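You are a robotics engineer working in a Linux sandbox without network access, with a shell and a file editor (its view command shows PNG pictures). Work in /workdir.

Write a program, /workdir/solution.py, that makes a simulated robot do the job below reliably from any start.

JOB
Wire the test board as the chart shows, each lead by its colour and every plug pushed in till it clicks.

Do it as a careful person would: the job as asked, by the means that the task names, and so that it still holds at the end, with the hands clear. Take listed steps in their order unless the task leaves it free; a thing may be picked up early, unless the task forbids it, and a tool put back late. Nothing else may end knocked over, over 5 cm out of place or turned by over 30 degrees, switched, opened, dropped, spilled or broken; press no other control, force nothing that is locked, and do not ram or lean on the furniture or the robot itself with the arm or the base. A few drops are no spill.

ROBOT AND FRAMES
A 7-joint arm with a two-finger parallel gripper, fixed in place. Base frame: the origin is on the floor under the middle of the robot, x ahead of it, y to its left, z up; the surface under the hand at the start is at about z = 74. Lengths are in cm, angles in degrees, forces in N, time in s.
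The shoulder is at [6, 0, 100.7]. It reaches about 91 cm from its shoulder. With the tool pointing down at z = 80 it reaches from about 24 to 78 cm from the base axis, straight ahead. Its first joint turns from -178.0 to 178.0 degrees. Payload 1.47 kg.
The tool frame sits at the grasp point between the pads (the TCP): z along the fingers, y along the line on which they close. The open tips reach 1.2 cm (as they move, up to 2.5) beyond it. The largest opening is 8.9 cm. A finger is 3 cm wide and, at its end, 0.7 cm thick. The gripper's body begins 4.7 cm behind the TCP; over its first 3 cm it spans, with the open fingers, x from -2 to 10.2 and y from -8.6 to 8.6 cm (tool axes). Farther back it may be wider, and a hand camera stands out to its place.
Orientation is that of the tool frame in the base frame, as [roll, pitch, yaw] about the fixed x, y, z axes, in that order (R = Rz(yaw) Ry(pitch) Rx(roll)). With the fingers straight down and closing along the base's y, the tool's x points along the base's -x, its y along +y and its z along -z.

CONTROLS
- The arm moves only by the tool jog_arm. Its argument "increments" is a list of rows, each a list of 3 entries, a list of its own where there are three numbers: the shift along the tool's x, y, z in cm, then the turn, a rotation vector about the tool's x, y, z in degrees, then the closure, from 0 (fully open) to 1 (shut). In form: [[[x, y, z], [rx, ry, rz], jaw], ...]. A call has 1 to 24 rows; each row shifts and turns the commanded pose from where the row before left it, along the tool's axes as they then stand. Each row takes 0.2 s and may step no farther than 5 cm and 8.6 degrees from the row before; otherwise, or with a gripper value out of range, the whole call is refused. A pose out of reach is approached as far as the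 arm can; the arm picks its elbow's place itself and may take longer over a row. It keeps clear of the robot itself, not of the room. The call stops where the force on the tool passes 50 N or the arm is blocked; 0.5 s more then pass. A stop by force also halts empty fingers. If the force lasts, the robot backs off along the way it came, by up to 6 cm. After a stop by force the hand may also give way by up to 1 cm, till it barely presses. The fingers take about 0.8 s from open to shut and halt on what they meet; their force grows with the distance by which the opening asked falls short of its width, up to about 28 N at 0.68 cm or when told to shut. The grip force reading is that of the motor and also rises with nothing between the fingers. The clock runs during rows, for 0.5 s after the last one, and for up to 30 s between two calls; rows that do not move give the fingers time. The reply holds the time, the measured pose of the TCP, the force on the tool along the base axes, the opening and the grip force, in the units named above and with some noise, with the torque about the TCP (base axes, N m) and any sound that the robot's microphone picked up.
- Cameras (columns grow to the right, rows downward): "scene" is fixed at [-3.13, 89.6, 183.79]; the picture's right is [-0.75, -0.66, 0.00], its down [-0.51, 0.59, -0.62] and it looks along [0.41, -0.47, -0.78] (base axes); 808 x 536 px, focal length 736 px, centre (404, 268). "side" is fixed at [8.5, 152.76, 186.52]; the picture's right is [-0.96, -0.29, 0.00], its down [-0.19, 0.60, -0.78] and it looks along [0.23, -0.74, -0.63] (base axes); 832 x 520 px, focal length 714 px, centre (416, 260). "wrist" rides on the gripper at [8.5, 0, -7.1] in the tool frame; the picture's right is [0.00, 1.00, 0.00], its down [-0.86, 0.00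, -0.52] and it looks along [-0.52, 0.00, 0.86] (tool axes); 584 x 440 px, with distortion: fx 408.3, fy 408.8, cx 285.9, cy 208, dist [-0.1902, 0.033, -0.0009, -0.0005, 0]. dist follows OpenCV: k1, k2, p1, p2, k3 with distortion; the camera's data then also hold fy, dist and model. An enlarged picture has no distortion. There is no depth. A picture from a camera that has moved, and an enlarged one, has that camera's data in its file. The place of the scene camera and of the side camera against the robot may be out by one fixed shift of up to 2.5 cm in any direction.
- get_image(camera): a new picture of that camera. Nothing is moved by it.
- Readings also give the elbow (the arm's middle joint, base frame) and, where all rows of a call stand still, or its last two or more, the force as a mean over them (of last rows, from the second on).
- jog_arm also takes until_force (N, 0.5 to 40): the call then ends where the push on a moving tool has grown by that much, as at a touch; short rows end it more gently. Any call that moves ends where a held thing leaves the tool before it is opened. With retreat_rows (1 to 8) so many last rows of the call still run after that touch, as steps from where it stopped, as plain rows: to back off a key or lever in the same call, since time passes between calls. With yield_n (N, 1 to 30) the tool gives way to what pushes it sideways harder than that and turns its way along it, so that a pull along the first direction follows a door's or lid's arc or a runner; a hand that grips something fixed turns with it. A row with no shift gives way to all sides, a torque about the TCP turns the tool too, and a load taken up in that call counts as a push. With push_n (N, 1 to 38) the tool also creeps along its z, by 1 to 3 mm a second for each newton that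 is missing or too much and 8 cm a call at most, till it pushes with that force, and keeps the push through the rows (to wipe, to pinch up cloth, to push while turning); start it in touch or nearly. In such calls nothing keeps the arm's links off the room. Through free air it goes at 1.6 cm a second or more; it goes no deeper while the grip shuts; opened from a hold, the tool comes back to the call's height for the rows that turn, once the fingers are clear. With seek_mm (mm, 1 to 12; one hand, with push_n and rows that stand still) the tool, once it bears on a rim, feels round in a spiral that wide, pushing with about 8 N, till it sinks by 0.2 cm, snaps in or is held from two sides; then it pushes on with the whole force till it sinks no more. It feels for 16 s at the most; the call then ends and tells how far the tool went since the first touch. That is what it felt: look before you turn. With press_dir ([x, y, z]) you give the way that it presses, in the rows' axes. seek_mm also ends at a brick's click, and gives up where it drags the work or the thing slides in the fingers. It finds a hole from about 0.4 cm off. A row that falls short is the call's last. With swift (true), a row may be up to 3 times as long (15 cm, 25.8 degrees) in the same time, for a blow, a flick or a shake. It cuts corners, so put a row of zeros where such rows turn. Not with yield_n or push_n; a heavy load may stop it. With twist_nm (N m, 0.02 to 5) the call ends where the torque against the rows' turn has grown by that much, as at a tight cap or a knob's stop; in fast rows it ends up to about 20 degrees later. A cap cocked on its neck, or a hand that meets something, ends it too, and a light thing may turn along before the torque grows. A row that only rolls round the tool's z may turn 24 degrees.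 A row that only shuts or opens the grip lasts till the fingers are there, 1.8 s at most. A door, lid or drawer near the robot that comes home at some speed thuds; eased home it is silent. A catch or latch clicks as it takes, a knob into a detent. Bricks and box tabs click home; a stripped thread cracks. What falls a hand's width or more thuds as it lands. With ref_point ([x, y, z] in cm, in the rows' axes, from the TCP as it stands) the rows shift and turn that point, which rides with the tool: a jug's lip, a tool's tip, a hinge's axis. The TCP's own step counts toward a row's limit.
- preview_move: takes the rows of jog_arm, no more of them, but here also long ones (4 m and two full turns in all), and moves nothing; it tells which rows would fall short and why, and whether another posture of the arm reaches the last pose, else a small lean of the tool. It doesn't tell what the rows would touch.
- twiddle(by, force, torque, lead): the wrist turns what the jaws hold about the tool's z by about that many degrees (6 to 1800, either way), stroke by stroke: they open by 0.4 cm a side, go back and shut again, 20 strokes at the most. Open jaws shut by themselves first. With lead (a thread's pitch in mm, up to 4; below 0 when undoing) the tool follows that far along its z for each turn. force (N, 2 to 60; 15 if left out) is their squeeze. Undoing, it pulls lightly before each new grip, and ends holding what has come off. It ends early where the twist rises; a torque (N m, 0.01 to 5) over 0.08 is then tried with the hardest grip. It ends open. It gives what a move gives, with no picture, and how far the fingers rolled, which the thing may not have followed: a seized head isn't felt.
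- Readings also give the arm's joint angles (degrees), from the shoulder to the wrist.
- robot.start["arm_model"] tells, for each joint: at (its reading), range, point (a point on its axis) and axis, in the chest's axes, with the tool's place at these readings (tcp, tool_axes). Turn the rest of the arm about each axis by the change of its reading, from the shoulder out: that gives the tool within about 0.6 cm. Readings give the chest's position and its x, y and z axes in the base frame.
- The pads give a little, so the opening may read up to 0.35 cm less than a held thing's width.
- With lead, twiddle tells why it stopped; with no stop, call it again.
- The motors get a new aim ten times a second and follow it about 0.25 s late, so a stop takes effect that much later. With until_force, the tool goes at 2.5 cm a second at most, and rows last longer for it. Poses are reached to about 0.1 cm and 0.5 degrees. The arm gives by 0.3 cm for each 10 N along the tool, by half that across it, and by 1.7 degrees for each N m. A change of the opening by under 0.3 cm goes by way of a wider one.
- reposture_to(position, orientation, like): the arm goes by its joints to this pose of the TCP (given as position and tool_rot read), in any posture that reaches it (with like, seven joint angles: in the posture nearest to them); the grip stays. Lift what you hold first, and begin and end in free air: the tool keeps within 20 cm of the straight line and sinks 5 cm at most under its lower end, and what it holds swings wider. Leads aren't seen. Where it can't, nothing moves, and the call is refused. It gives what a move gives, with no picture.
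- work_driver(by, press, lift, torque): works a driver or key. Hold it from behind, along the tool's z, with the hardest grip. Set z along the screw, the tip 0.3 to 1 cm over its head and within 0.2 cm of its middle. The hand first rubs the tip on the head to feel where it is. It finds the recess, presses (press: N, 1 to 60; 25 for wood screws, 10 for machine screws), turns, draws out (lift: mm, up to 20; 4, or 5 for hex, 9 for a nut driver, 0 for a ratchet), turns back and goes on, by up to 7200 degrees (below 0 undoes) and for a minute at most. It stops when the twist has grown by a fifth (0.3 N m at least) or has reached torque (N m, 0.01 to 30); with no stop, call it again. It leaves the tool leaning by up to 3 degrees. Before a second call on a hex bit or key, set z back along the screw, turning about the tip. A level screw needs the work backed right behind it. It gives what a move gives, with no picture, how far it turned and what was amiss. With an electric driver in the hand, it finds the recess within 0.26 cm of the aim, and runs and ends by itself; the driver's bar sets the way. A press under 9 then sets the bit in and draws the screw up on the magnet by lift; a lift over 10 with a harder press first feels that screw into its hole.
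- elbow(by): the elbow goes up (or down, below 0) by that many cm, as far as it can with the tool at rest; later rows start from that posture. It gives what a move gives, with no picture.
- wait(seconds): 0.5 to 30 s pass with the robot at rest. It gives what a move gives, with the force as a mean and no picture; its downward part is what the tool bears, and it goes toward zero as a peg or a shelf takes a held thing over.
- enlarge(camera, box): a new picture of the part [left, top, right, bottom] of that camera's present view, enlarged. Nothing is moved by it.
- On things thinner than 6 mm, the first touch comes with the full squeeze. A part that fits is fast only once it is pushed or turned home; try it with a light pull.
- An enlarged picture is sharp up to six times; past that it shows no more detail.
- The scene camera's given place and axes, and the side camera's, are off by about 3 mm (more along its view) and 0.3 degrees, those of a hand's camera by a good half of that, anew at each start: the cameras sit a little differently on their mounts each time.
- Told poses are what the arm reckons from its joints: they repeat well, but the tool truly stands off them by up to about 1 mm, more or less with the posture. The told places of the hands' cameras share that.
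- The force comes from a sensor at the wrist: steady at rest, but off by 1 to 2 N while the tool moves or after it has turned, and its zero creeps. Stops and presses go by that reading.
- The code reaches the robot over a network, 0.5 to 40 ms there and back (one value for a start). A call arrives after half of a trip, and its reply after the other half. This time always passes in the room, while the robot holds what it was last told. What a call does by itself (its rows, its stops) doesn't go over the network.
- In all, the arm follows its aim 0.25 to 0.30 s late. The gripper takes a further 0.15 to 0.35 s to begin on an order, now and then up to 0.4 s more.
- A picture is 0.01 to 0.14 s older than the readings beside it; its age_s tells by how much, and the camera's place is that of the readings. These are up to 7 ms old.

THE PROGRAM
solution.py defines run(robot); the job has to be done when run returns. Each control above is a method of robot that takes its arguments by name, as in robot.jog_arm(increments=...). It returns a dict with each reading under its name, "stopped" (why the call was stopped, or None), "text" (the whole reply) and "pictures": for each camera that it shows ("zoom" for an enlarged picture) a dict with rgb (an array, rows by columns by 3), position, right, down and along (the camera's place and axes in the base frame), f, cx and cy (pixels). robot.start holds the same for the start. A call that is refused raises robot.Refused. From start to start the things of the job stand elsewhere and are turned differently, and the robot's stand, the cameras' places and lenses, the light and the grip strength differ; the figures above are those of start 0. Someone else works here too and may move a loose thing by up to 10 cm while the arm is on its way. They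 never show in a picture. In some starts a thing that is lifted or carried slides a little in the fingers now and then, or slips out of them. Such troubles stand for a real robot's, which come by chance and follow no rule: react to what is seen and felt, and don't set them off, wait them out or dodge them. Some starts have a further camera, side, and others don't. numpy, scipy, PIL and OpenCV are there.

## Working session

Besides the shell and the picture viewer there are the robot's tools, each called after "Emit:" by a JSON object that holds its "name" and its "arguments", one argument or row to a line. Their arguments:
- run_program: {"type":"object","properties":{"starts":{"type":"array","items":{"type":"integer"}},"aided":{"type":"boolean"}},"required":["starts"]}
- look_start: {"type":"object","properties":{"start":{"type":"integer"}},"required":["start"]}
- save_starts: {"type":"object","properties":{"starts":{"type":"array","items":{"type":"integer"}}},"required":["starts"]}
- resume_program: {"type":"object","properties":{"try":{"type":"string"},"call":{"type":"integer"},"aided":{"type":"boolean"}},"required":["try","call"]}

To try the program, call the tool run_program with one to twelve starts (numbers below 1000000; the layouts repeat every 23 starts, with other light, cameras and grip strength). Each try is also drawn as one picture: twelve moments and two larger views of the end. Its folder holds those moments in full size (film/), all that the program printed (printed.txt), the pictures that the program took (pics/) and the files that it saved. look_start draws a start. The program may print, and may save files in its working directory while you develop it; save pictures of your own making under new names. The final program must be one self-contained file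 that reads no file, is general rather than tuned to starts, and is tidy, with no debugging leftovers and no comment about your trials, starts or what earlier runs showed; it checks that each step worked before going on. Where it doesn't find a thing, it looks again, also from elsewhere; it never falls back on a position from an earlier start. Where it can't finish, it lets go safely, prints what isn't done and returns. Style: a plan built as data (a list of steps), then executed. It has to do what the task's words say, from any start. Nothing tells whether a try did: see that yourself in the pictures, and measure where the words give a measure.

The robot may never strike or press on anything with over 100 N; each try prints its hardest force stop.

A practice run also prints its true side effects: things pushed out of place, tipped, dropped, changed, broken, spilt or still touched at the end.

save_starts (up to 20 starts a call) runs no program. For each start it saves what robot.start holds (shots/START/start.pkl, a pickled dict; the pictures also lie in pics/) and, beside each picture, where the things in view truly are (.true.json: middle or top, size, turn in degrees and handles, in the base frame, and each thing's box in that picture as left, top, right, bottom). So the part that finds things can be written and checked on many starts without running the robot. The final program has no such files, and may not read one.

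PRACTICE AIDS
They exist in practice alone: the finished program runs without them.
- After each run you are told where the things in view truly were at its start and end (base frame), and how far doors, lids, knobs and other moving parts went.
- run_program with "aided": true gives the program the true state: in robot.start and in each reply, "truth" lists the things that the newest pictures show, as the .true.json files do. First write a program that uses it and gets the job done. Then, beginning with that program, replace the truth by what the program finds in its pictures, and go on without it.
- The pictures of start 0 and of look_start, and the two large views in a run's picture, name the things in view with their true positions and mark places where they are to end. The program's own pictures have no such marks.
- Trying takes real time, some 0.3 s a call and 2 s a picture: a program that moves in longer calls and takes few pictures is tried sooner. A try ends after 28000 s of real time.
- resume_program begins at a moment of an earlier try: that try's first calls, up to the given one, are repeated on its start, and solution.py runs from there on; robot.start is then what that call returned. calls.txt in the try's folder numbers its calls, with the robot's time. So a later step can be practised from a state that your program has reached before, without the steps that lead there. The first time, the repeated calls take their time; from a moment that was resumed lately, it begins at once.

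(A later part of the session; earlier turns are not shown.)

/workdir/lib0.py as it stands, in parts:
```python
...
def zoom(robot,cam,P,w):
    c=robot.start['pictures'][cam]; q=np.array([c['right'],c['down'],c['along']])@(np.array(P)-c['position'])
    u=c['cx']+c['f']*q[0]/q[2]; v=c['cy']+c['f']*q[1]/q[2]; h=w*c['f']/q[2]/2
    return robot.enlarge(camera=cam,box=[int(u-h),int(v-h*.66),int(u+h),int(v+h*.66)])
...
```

```bash
cd /workdir; ls; cat src/a_head.py src/b_view.py src/c_board.py
```

```text
camlib.py
lib0.py
mont.py
pics
pr.sh
runs
shots
solution.py
src
start0
t_coarse.py
t_finger.py
truth.py
v
"""Wire the test board: join each device to its controller socket with the lead of its colour.

Lengths are in cm, angles in degrees, forces in N. Once the board is found, everything is
reckoned in its frame: the origin is on the table under the middle of its face, x leads into
the board, y to the left along it, z up. A plug's frame sits in its body, with x toward the pin.
"""
import itertools
from dataclasses import dataclass, field

import cv2
import numpy as np
from scipy import ndimage
from scipy.optimize import least_squares
from scipy.spatial.transform import Rotation

# The board: each socket's place along it, and its blocks as (right end, left end, height, colour).
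SOCKETS = {"SCALE": 23.6, "READER": 17.6, "A": 12.0, "B": 7.5, "C": 3.0, "D": -1.5, "E": -6.0,
           "VALVES": -11.6, "DOOR": -17.6, "LAMP": -23.6}
SOCKET_HEIGHT = 3.95
BLOCKS = {"SCALE": (20.8, 26.4, 8.4, "dark"), "READER": (14.8, 20.4, 10.2, "yellow"),
          "CONTROLLER": (-8.0, 14.0, 9.8, "white"), "VALVES": (-14.4, -8.8, 9.0, "blue"),
          "DOOR": (-20.4, -14.8, 7.8, "red"), "LAMP": (-26.4, -20.8, 8.4, "dark")}
BLOCK_DEPTH = 7.0
BASE_PLATE = ((-0.5, -27.0, 0.0), (7.5, 27.0, 1.1))
LAMP_TOWER = ((1.8, -25.4, 0.0), (5.4, -21.8, 15.0))
CHART_STAND = ((8.3, -23.0, 0.0), (30.0, 23.0, 14.0))
TABLE_HEIGHT_GUESS = 74.0

# The leads.
COLOURS = ("red", "yellow", "green", "blue", "white")
HUES = {"red": 0.0, "yellow": 42.0, "green": 108.0, "blue": 222.0}
BODY = np.array([1.5, 0.7, 0.7])  # half sizes
BODY_ROUNDING = 0.22
PIN_LENGTH, PIN_RADIUS = 0.9, 0.28
BOOT_LENGTH, BOOT_RADIUS = 1.0, 0.42
CABLE_LENGTH, CABLE_RADIUS = 36.0, 0.21

# The hand, in the tool frame.
FULL_OPENING = 8.9
FINGER_TIP, FINGER_HALF_WIDTH, FINGER_THICKNESS = 2.45, 1.55, 0.7

X, Y, Z = np.eye(3)


class Trouble(Exception):
    """A step did not work out."""


# ---------------------------------------------------------------- geometry

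def unit(v):
    return v / np.linalg.norm(v, axis=-1, keepdims=True)


def turn(axis, degrees):
    """The rotation matrix about a unit axis."""
    return cv2.Rodrigues(np.asarray(axis, float) * np.radians(degrees))[0]


def hand_axes(heading, lean, roll=0.0):
    """Tool axes with the fingers down and the camera ahead; a lean swings the tips forward."""
    return turn(Z, heading) @ turn(X, roll) @ turn(Y, -lean) @ np.diag([1.0, -1.0, -1.0])


def grid(xs, ys, zs):
    """All points with these coordinates, as an array of shape (len(xs), len(ys), len(zs), 3)."""
    return np.stack(np.meshgrid(xs, ys, zs, indexing="ij"), axis=-1).astype(float)


def box_corners(box):
    return grid(*zip(*box)).reshape(-1, 3)


def box_distance(points, box):
    """The distance of each point from an axis-parallel box; below zero inside it."""
    beyond = np.maximum(np.array(box[0]) - points, points - np.array(box[1]))
    return np.linalg.norm(np.maximum(beyond, 0), axis=-1) + np.minimum(beyond.max(axis=-1), 0)


@dataclass
class Pose:
    p: np.ndarray = field(default_factory=lambda: np.zeros(3))
    R: np.ndarray = field(default_factory=lambda: np.eye(3))

    def __matmul__(self, other):
        return Pose(self.p + self.R @ other.p, self.R @ other.R)

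    def inverse(self):
        return Pose(-self.R.T @ self.p, self.R.T)

    def apply(self, points):
        return np.asarray(points) @ self.R.T + self.p

    def local(self, points):
        return (np.asarray(points) - self.p) @ self.R

    def shifted(self, shift):
        return Pose(self.p + shift, self.R)

    @property
    def heading(self):
        return np.degrees(np.arctan2(self.R[1, 0], self.R[0, 0]))

    @property
    def pitch(self):
        return np.degrees(np.arcsin(self.R[2, 0]))


BOARD_BOXES = [((0.0, right, 0.0), (BLOCK_DEPTH, left, height))
               for right, left, height, _ in BLOCKS.values()] + [BASE_PLATE, LAMP_TOWER, CHART_STAND]


def seat(socket):
    """The pose of a plug that is pushed home in this socket."""
    return Pose(np.array([-BODY[0], SOCKETS[socket], SOCKET_HEIGHT]))


# ---------------------------------------------------------------- pictures

class View:
    """A picture with its camera, whose pose is given in some frame."""

    def __init__(self, picture, frame=Pose(), offset=np.zeros(3)):
        axes = np.array([picture["right"], picture["down"], picture["along"]], float).T
        self.camera = frame.inverse() @ Pose(np.array(picture["position"]) + axes @ offset, axes)
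        self.rgb = np.asarray(picture["rgb"], np.float32)
        self.K = np.array([[picture["f"], 0, picture["cx"]],
                           [0, picture.get("fy", picture["f"]), picture["cy"]], [0, 0, 1.0]])
        self.dist = np.array(picture.get("dist", np.zeros(5)), float)

    def project(self, points):
        q = self.camera.local(points)
        x, y = np.moveaxis(q[..., :2] / np.maximum(q[..., 2:], 1e-3), -1, 0)
        k1, k2, p1, p2, k3 = self.dist
        r2 = np.minimum(x * x + y * y, 2.0)
        radial = 1 + r2 * (k1 + r2 * (k2 + r2 * k3))
        u = x * radial + 2 * p1 * x * y + p2 * (r2 + 2 * x * x)
        v = y * radial + 2 * p2 * x * y + p1 * (r2 + 2 * y * y)
        pixels = np.stack([u, v], axis=-1) * self.K.diagonal()[:2] + self.K[:2, 2]
        return np.clip(pixels, -1e4, 1e4)

    def sample(self, image, points, outside=np.nan):
        """The values of a one-channel image where these points appear."""
        u, v = np.moveaxis(self.project(points), -1, 0)
        return ndimage.map_coordinates(image, [v, u], order=1, cval=outside, output=np.float32)

    def rays(self, pixels):
        flat = cv2.undistortPoints(np.asarray(pixels, float).reshape(-1, 1, 2), self.K, self.dist)
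        return np.c_[flat.reshape(-1, 2), np.ones(len(flat))] @ self.camera.R.T

    def cover(self, point_sets):
        """A mask of the pixels that the convex hulls of these point sets cover."""
        mask = np.zeros(self.rgb.shape[:2], np.uint8)
        for points in point_sets:
            cv2.fillConvexPoly(mask, cv2.convexHull(np.round(self.project(points)).astype(np.int32)), 1)
        return mask > 0


def smooth(image, sigma):
    return cv2.GaussianBlur(np.asarray(image, np.float32), (0, 0), sigma)


def ramp(values, low, high):
    return np.clip((values - low) / (high - low), 0, 1).astype(np.float32)


def hue_maps(rgb):
    """How surely each pixel has each strong colour, and its saturation; rgb is near 1 for white."""
    hue, saturation, value = cv2.split(cv2.cvtColor(np.asarray(rgb, np.float32), cv2.COLOR_RGB2HSV))
    strong = ramp(saturation, 0.3, 0.55) * ramp(value, 0.12, 0.25)
    maps = {colour: strong * ramp(np.abs((hue - middle + 180) % 360 - 180), 26, 18)
            for colour, middle in HUES.items()}
    return maps, saturation, value


def plain_colour_maps(view):
    """Colour maps that need nothing but the picture."""
    maps, saturation, value = hue_maps(smooth(view.rgb, 0.7) / 255)
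    level = np.median(value)
    maps["white"] = ramp(saturation, 0.25, 0.15) * ramp(value, min(0.9 * level, 0.55), min(1.2 * level, 0.7))
    maps["dark"] = ramp(value, 0.85 * level, 0.65 * level) * ramp(saturation, 0.6, 0.45)
    return maps


# ---------------------------------------------------------------- finding the board

def match_block_tops(views, around, span, cell, headings):
    """Search near a pose for the row of coloured block tops; returns (score, board pose)."""
    maps = [plain_colour_maps(view) for view in views]
    reach = int(28 / cell)
    steps = np.arange(-int(span / cell) - reach, int(span / cell) + reach + 1) * cell
    offsets = grid(*[np.arange(-reach, reach + 1) * cell] * 2, [0.0])[:, :, 0]
    tops = []
    for _, _, height, colour in BLOCKS.values():
        points = around.apply(grid(steps, steps, [height])[:, :, 0])
        tops.append(np.max([v.sample(m[colour], points, 0.0) for v, m in zip(views, maps)], axis=0))
    best = (0.0, around)
    for heading in headings:
        x, y, _ = np.moveaxis(offsets @ turn(Z, heading), -1, 0)
        total = 0.0
        for top, (right, left, _, colour) in zip(tops, BLOCKS.values()):
            inside = (x > 0) & (x < BLOCK_DEPTH) & (y > right) & (y < left)
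            share = cv2.matchTemplate(top, (inside / inside.sum()).astype(np.float32), cv2.TM_CCORR)
            if colour != "dark":
                behind = (x > BLOCK_DEPTH) & (x < BLOCK_DEPTH + 1.5) & (y > right) & (y < left)
                share -= 0.3 * cv2.matchTemplate(top, (behind / behind.sum()).astype(np.float32), cv2.TM_CCORR)
            total = total + np.log(np.maximum(share, 0) + (0.5 if colour == "dark" else 0.05))
        i, j = np.unravel_index(np.argmax(total), total.shape)
        score = np.exp(total[i, j] / len(BLOCKS))
        if score > best[0]:
            best = (score, around @ Pose(np.array([steps[i + reach], steps[j + reach], 0.0]), turn(Z, heading)))
    return best
```

```bash
cd /workdir; cat lib0.py camlib.py truth.py t_coarse.py pr.sh; ls runs; ls runs/010_start0/pics
```

```text
import numpy as np, pickle, time, re
from scipy.spatial.transform import Rotation as Rot
def pose(r):
    return np.array(r['position'],float), Rot.from_euler('xyz',r['tool_rot'],degrees=True).as_matrix()
def rows_to(p0,R0,p1,R1,jaw,step=4.0,turn=7.5):
    rv=Rot.from_matrix(R0.T@R1).as_rotvec()
    n=max(1,int(np.ceil(max(np.linalg.norm(p1-p0)/step,np.degrees(np.linalg.norm(rv))/turn))))
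    rows=[];R=R0
    for i in range(n):
        rows.append([(R.T@(p1-p0)/n).tolist(),np.degrees(rv/n).tolist(),jaw])
        R=R@Rot.from_rotvec(rv/n).as_matrix()
    return rows
def hv(head): return np.array([np.cos(np.radians(head)),np.sin(np.radians(head)),0])
def frame(head,lean):
    h=hv(head);a=np.radians(lean)
    z=np.sin(a)*h+np.cos(a)*np.array([0,0,-1.]); y=np.array([h[1],-h[0],0]); return np.c_[np.cross(y,z),y,z]
def short(r):
    return re.sub(r'\| (elbow|chest position|chest axes):[^|]*','',r['text'].replace('\n',' | ')).replace('contact_force','F').replace("joints allow a turn about the tool's z of",'allow')
class A:
    def __init__(s,robot): s.r=robot; s.last=robot.start; s.jaw=0
    def go(s,p,R,jaw=None,step=4.0,**k):
        if jaw is not None: s.jaw=jaw
        p0,R0=pose(s.last); rows=rows_to(p0,R0,np.array(p,float),R,s.jaw,step)
        for i in range(0,len(rows),24):
            s.last=s.r.jog_arm(increments=rows[i:i+24],**k)
            print('GO',np.round(p,2),len(rows),short(s.last))
        return s.last
    def still(s,n,jaw=None,**k):
        if jaw is not None: s.jaw=jaw
        s.last=s.r.jog_arm(increments=[[[0,0,0],[0,0,0],s.jaw]]*n,**k); print('ST',short(s.last)); return s.last
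def zoom(robot,cam,P,w):
    c=robot.start['pictures'][cam]; q=np.array([c['right'],c['down'],c['along']])@(np.array(P)-c['position'])
    u=c['cx']+c['f']*q[0]/q[2]; v=c['cy']+c['f']*q[1]/q[2]; h=w*c['f']/q[2]/2
    return robot.enlarge(camera=cam,box=[int(u-h),int(v-h*.66),int(u+h),int(v+h*.66)])
class Kin:
    def __init__(s,start):
        m=start['arm_model']; s.q0=np.array(m['at']); s.pt=np.array(m['point']); s.ax=np.array(m['axis']); s.ax/=np.linalg.norm(s.ax,axis=1)[:,None]
        s.rng=np.array(m['range']); s.chest=np.array(start['chest position']); s.p,s.R=pose(start); s.pt=s.pt+s.chest
    def fk(s,q):
        R=np.eye(3);t=np.zeros(3);P=[];Ax=[]
        for i in range(7):
            P.append(R@s.pt[i]+t);Ax.append(R@s.ax[i])
            r=Rot.from_rotvec(s.ax[i]*np.radians(q[i]-s.q0[i])).as_matrix()
            t=t+R@(s.pt[i]-r@s.pt[i]);R=R@r
        return R@s.p+t,R@s.R,np.array(P),np.array(Ax)
    def ik(s,p,R):
        az=np.degrees(np.arctan2(p[1],p[0]-6)); q=np.array([az,10,0,100,0,60,0.])
        for it in range(100):
            a,B,P,Ax=s.fk(q)
            e=np.r_[(p-a)/30,Rot.from_matrix(R@B.T).as_rotvec()]
            J=np.r_[np.cross(Ax,a-P).T/30,Ax.T]; J[:,2]=0
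            d=np.degrees(J.T@np.linalg.solve(J@J.T+1e-3*np.eye(6),e)); q+=d*min(1,15/max(1e-9,abs(d).max()))
        return q
def repos(a,k,p,R):
    q=k.ik(np.array(p,float),R)
    a.last=a.r.reposture_to(position=list(map(float,p)),orientation=Rot.from_matrix(R).as_euler('xyz',degrees=True).tolist(),like=q.tolist()); print('RP',q.round(1),short(a.last))
class A:
    def __init__(s,robot): s.r=robot; s.last=robot.start; s.jaw=0; s.sync()
    def sync(s): s.p,s.R=pose(s.last)
    def go(s,p,R=None,jaw=None,step=4.0,**k):
        if jaw is not None: s.jaw=jaw
        if R is None: R=s.R
        p=np.array(p,float); rows=rows_to(s.p,s.R,p,R,s.jaw,step)
        for i in range(0,len(rows),24):
            s.last=s.r.jog_arm(increments=rows[i:i+24],**k)
            print('GO',np.round(p,2),len(rows),short(s.last))
        if s.last['stopped']:
            d=(p-s.p)/np.linalg.norm(p-s.p); s.p=s.p+d*((pose(s.last)[0]-s.p)@d)
        else: s.p,s.R=p,R
        return s.last
    def still(s,n,jaw=None,**k):
        if jaw is not None: s.jaw=jaw
        s.last=s.r.jog_arm(increments=[[[0,0,0],[0,0,0],s.jaw]]*n,**k); print('ST',short(s.last)); return s.last
def repos(a,k,p,R):
    q=k.ik(np.array(p,float),R)
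    a.last=a.r.reposture_to(position=list(map(float,p)),orientation=Rot.from_matrix(R).as_euler('xyz',degrees=True).tolist(),like=q.tolist()); print('RP',q.round(1),short(a.last)); a.p,a.R=np.array(p,float),R
import numpy as np,cv2,json
def load(base):
    d=json.load(open(base+'.json')); d['rgb']=cv2.imread(base+'.png')[:,:,::-1].copy(); return d
def KR(c):
    K=np.array([[c['f'],0,c['cx']],[0,c.get('fy',c['f']),c['cy']],[0,0,1.]]); R=np.array([c['right'],c['down'],c['along']],float)
    return K,R,np.array(c.get('dist',[0,0,0,0,0]),float)
def ray(c,uv):
    K,R,D=KR(c); n=cv2.undistortPointsIter(np.array(uv,float).reshape(-1,1,2),K,D,None,None,(3,50,1e-9)).reshape(-1,2)
    return np.c_[n,np.ones(len(n))]@R
def proj(c,P):
    K,R,D=KR(c); q=(np.array(P,float).reshape(-1,3)-c['position'])@R.T
    return cv2.projectPoints(q,np.zeros(3),np.zeros(3),K,D)[0].reshape(-1,2)
def onz(c,uv,z):
    d=ray(c,uv);p=np.array(c['position']); return p+d*((z-p[2])/d[:,2:3])
def onx(c,uv,x):
    d=ray(c,uv);p=np.array(c['position']); return p+d*((x-p[0])/d[:,0:1])
def tri(obs):
    A=0;b=0
    for c,uv in obs:
        d=ray(c,uv)[0];d/=np.linalg.norm(d);M=np.eye(3)-np.outer(d,d);A=A+M;b=b+M@np.array(c['position'])
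    return np.linalg.solve(A,b)
import json,glob,numpy as np,os
def things(s):
    T={}
    for f in glob.glob(f'shots/{s}/pics/*.true.json'):
        for t in json.load(open(f))['things']: T[(t['name'],tuple(t['centre']))]=t
    return list(T.values())
starts=sorted(int(s) for s in os.listdir('shots'))
def board(l):
    for s in starts:
        if s%23==l%23:
            for t in things(s):
                if t['name']=='test board': return t
exec(''.join(open(f'src/{n}.py').read() for n in ['a_head','b_view','c_board']))
from truth import *
import pickle,time
for s in starts:
    d=pickle.load(open(f'shots/{s}/start.pkl','rb')); b=board(s); o=[]
    for cam in ['scene','side']:
        t=time.time()
        sc,P=match_block_tops([View(d['pictures'][cam])],Pose(np.array([6,0,74.])),90,1.0,np.arange(-180,180,4))
        e=''
        if b:
            a=b['yaw']+90; T=Pose(np.r_[b['centre'][:2],74],turn(Z,a))@Pose(np.array([-3.5,0,0])); E=T.inverse()@P; e='%5.1f %5.1f %4.0f'%(*E.p[:2],E.heading)
        o.append('%.2f %s'%(sc,e or P.p.round().tolist()+[round(P.heading)]))
    print(s,' | '.join(o),end='\n' if s%2 else '   ##  ')
print(time.time()-t)
#!/bin/bash
sed -e 's/| joint angles[^|]*//; s/| allow[^|]*//; s/| ft_torque[^|]*//; s/| grasp_force[^|]*//; s/time: //; s/position: //; s/tool_rot: //' $1/printed.txt | cut -c1-${2:-400}
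003_start0
004_start0
005_start0
006_start0
008_start0
009_start0
010_start0
000_scene.json
000_scene.png
000_side.json
000_side.png
000_wrist.json
000_wrist.png
004_wrist.json
004_wrist.png
005_zoom.json
005_zoom.png
007_wrist.json
007_wrist.png
008_zoom.json
008_zoom.png
011_wrist.json
011_wrist.png
012_zoom.json
012_zoom.png
014_wrist.json
014_wrist.png
017_wrist.json
017_wrist.png
019_wrist.json
019_wrist.png
024_wrist.json
024_wrist.png
028_zoom.json
028_zoom.png
029_zoom.json
029_zoom.png
031_zoom.json
031_zoom.png
035_zoom.json
035_zoom.png
042_wrist.json
042_wrist.png
043_zoom.json
043_zoom.png
```

View /workdir/start0/pics/000_scene.png

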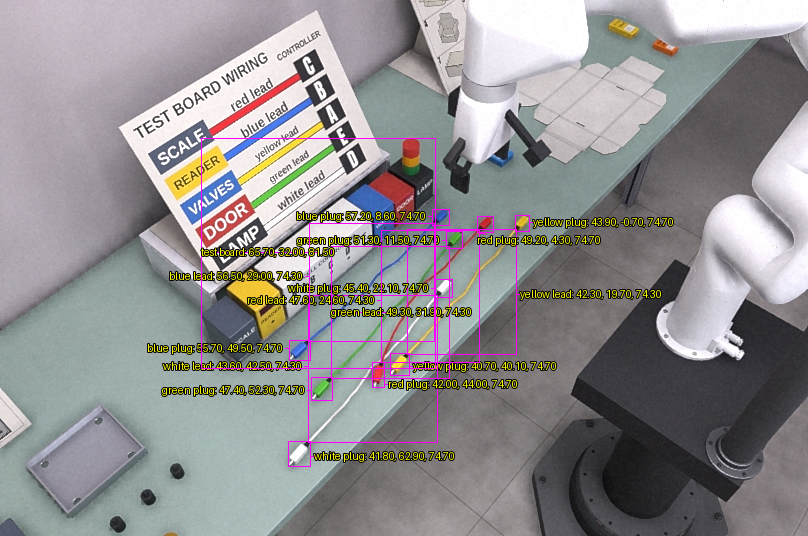

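```bash
cd /workdir; cat mont.py; cd runs/010_start0/pics; python3 ../../../mont.py /workdir/v/m1.png 3 1.0 004_wrist.png 007_wrist.png 011_wrist.png 014_wrist.png 017_wrist.png 019_wrist.png; cat 004_wrist.json; cat ../../../solution.py | tail -40
```

```text
import sys,cv2,numpy as np
def mont(files,out,cols,scale=1.0):
    ims=[cv2.imread(f) if isinstance(f,str) else f for f in files]
    ims=[cv2.resize(i,None,fx=scale,fy=scale,interpolation=cv2.INTER_AREA if scale<1 else cv2.INTER_CUBIC) for i in ims]
    h=max(i.shape[0] for i in ims);w=max(i.shape[1] for i in ims)
    rows=(len(ims)+cols-1)//cols
    M=np.zeros((rows*h,cols*w,3),np.uint8)
    for k,i in enumerate(ims):
        M[k//cols*h:k//cols*h+i.shape[0],k%cols*w:k%cols*w+i.shape[1]]=i
    cv2.imwrite(out,M)
if __name__=='__main__':
    mont(sys.argv[4:],sys.argv[1],int(sys.argv[2]),float(sys.argv[3]))
{"position": [35.16, 11.93, 102.68], "right": [0.0017, -1.0, -0.0012], "down": [-0.8304, -0.0007, -0.5572], "along": [0.5572, 0.002, -0.8304], "f": 408.3, "cx": 285.9, "cy": 208.0, "fy": 408.8, "dist": [-0.1902, 0.033, -0.0009, -0.0005, 0], "model": "radial", "age_s": 0.021}        if R is None: R=s.R
        p=np.array(p,float); rows=rows_to(s.p,s.R,p,R,s.jaw,step)
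        for i in range(0,len(rows),24):
            s.last=s.r.jog_arm(increments=rows[i:i+24],**k)
            print('GO',np.round(p,2),len(rows),short(s.last))
        if s.last['stopped']:
            d=(p-s.p)/np.linalg.norm(p-s.p); s.p=s.p+d*((pose(s.last)[0]-s.p)@d)
        else: s.p,s.R=p,R
        return s.last
    def still(s,n,jaw=None,**k):
        if jaw is not None: s.jaw=jaw
        s.last=s.r.jog_arm(increments=[[[0,0,0],[0,0,0],s.jaw]]*n,**k); print('ST',short(s.last)); return s.last
def repos(a,k,p,R):
    q=k.ik(np.array(p,float),R)
    a.last=a.r.reposture_to(position=list(map(float,p)),orientation=Rot.from_matrix(R).as_euler('xyz',degrees=True).tolist(),like=q.tolist()); print('RP',q.round(1),short(a.last)); a.p,a.R=np.array(p,float),R
def run(robot):
    a=A(robot); k=Kin(robot.start)
    repos(a,k,[40,32,105],frame(0,31))
    for y in [12,32,52]:
        a.go([38,y,92],frame(0,65)); robot.get_image(camera='wrist'); robot.enlarge(camera='wrist',box=[146,20,426,231])
    for y in [52,12]:
        a.go([56,y,105],frame(0,31)); robot.get_image(camera='wrist')
    a.go([42,32,108],frame(0,85)); robot.get_image(camera='wrist')
    # rolled grasp of the blue plug beside the board, rolled insertion
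    L=20; H=90
    repos(a,k,[48,42,100],frame(H,L))
    R=Rot.from_rotvec(hv(H)*np.radians(-22)).as_matrix()@frame(H,L); C=np.array([55.65,49.4,74.7]); print(R[:,2])
    g=np.array([0.1,0,2.3]); p=C-R@g
    low=min((p+R@[x,y,2.45])[2] for x in(-1.5,1.5) for y in (-1.85,1.85)); p[2]+=74.05-low; g=R.T@(C-p); print(g)
    p+=R[:,1]*g[1]
    a.go(p+[0,0,8]-R[:,2]*0,R,.74); a.go(p-R[:,2]*2.5,R); robot.get_image(camera='wrist')
    a.go(p-[0,0,.2],R,step=.25,until_force=3)
    a.still(1,1); robot.enlarge(camera='wrist',box=[196,130,376,320]);zoom(robot,'scene',C,16)
    a.go(p+[-2,0,7],R); robot.enlarge(camera='wrist',box=[196,130,376,320])
    R=Rot.from_rotvec(hv(0)*np.radians(20)).as_matrix()@frame(0,L); S=np.array([61.75,49.55,77.9]); g=np.array([0.1,0,2.4])
    at=lambda d,up=0,y=0: S+hv(0)*(-1.5-d)+[0,y,up]-R@g
    a.go(at(5,5),R); a.go(at(1.5),R); robot.enlarge(camera='wrist',box=[196,130,376,320])
    a.go(at(0),R,step=.2,until_force=4)
    a.still(3,push_n=30,seek_mm=5,press_dir=(R.T@hv(0)).tolist()); a.sync()
    a.still(1,.72); a.go(a.p-R[:,2]*3);a.go(a.p+[-5,0,15]); robot.get_image(camera='wrist'); zoom(robot,'side',S,50)
```

View /workdir/v/m1.png

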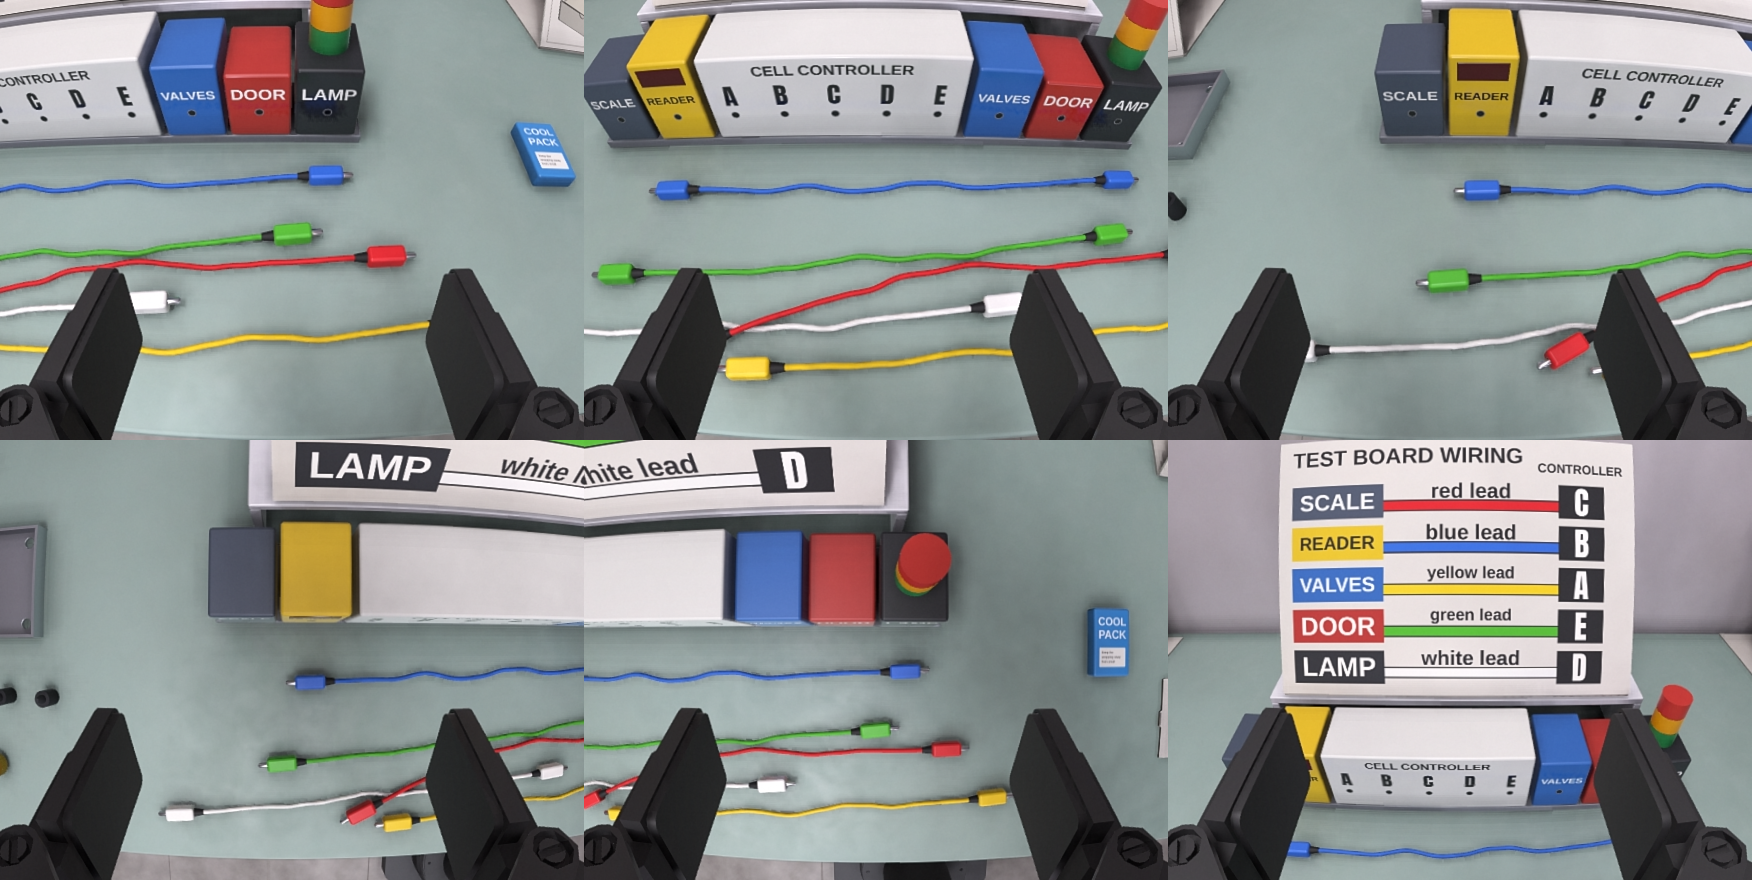

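```bash
cd /workdir; cat t_finger.py; ls runs/009_start0/pics runs/008_start0/pics | grep png | tr '\n' ' '; cd runs/010_start0/pics; python3 -c "
import cv2,glob
for f in sorted(glob.glob('*zoom.png')): print(f,cv2.imread(f).shape)"; cat 028_zoom.json; python3 ../../../mont.py /workdir/v/m1.png 4 0.6 028_zoom.png 031_zoom.png 035_zoom.png 024_wrist.png
```

```text
from camlib import *
from truth import starts
import pickle
from lib0 import pose
np.set_printoptions(precision=3,suppress=True,linewidth=150)
out=[]
for s in starts:
    d=pickle.load(open(f'shots/{s}/start.pkl','rb')); c=d['pictures']['wrist']; p,R=pose(d)
    cp=R.T@(c['position']-p); ax=np.array([c['right'],c['down'],c['along']])@R
    c2=dict(c,position=cp,right=ax[0],down=ax[1],along=ax[2])
    g=c['rgb'].astype(np.float32).mean(2); row=[]
    for sg in(-1,1):
        # rectify on the plane x=1.55
        y,z=np.meshgrid(np.arange(4.0,6.2,.02),np.arange(2.2,0,-.02))
        uv=proj(c2,np.c_[np.full(y.size,1.55),sg*y.ravel(),z.ravel()]).reshape(*y.shape,2).astype(np.float32)
        im=cv2.GaussianBlur(cv2.remap(g,uv[...,0],uv[...,1],cv2.INTER_LINEAR),(0,0),1.5)
        col=im[:,38:52].mean(1); i=np.argmin(np.gradient(col)); r=im[i+12:i+32].mean(0); j=40+np.argmax(np.gradient(r)[40:])
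        row+=[z[i,0],y[0,j],col[max(i-8,0)]-col[min(i+8,len(col)-1)]]
    out.append(row+[d['opening']])
    if s<6: print(s,cp,ax[2],c['f'],c['cx'],c['cy'],c['dist'],c['rgb'].shape,np.array(row))
o=np.array(out); k=(o[:,2]>50)&(o[:,5]>50); o=o[k]; print(k.sum(),np.median(o,0),o.std(0)); print('lat',((o[:,1]-o[:,4])/2).std(),'span',((o[:,1]+o[:,4])/2).std(),'dz',(o[:,0]-o[:,3]).std())
000_scene.png 000_side.png 000_wrist.png 003_wrist.png 007_wrist.png 010_zoom.png 014_wrist.png 015_zoom.png 017_zoom.png 018_zoom.png 022_wrist.png 023_zoom.png 026_wrist.png 027_zoom.png 033_zoom.png 034_zoom.png 039_zoom.png 000_scene.png 000_side.png 000_wrist.png 031_zoom.png 041_zoom.png 051_zoom.png 061_zoom.png 005_zoom.png (443, 584, 3)
008_zoom.png (443, 584, 3)
012_zoom.png (443, 584, 3)
028_zoom.png (443, 584, 3)
029_zoom.png (536, 808, 3)
031_zoom.png (443, 584, 3)
035_zoom.png (443, 584, 3)
043_zoom.png (520, 832, 3)
{"position": [50.98, 53.88, 86.32], "right": [0.9269, 0.0001, 0.3752], "down": [-0.0721, -0.9813, 0.1784], "along": [0.3682, -0.1924, -0.9096], "f": 932.2, "cx": 291.5, "cy": 180.7, "age_s": 0.047}
```

View /workdir/v/m1.png

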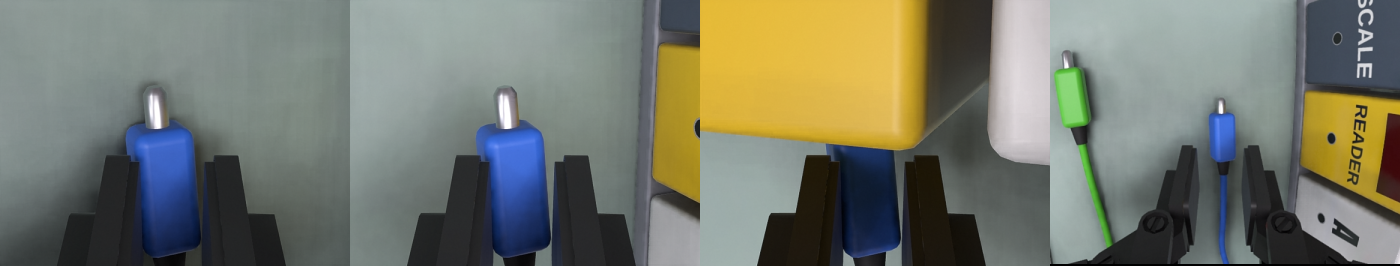

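```bash
cd /workdir; python3 mont.py v/m2.png 6 0.5 $(for s in $(seq 0 23); do echo shots/$s/pics/*wrist.png; done)
```

```text
(no output)
```

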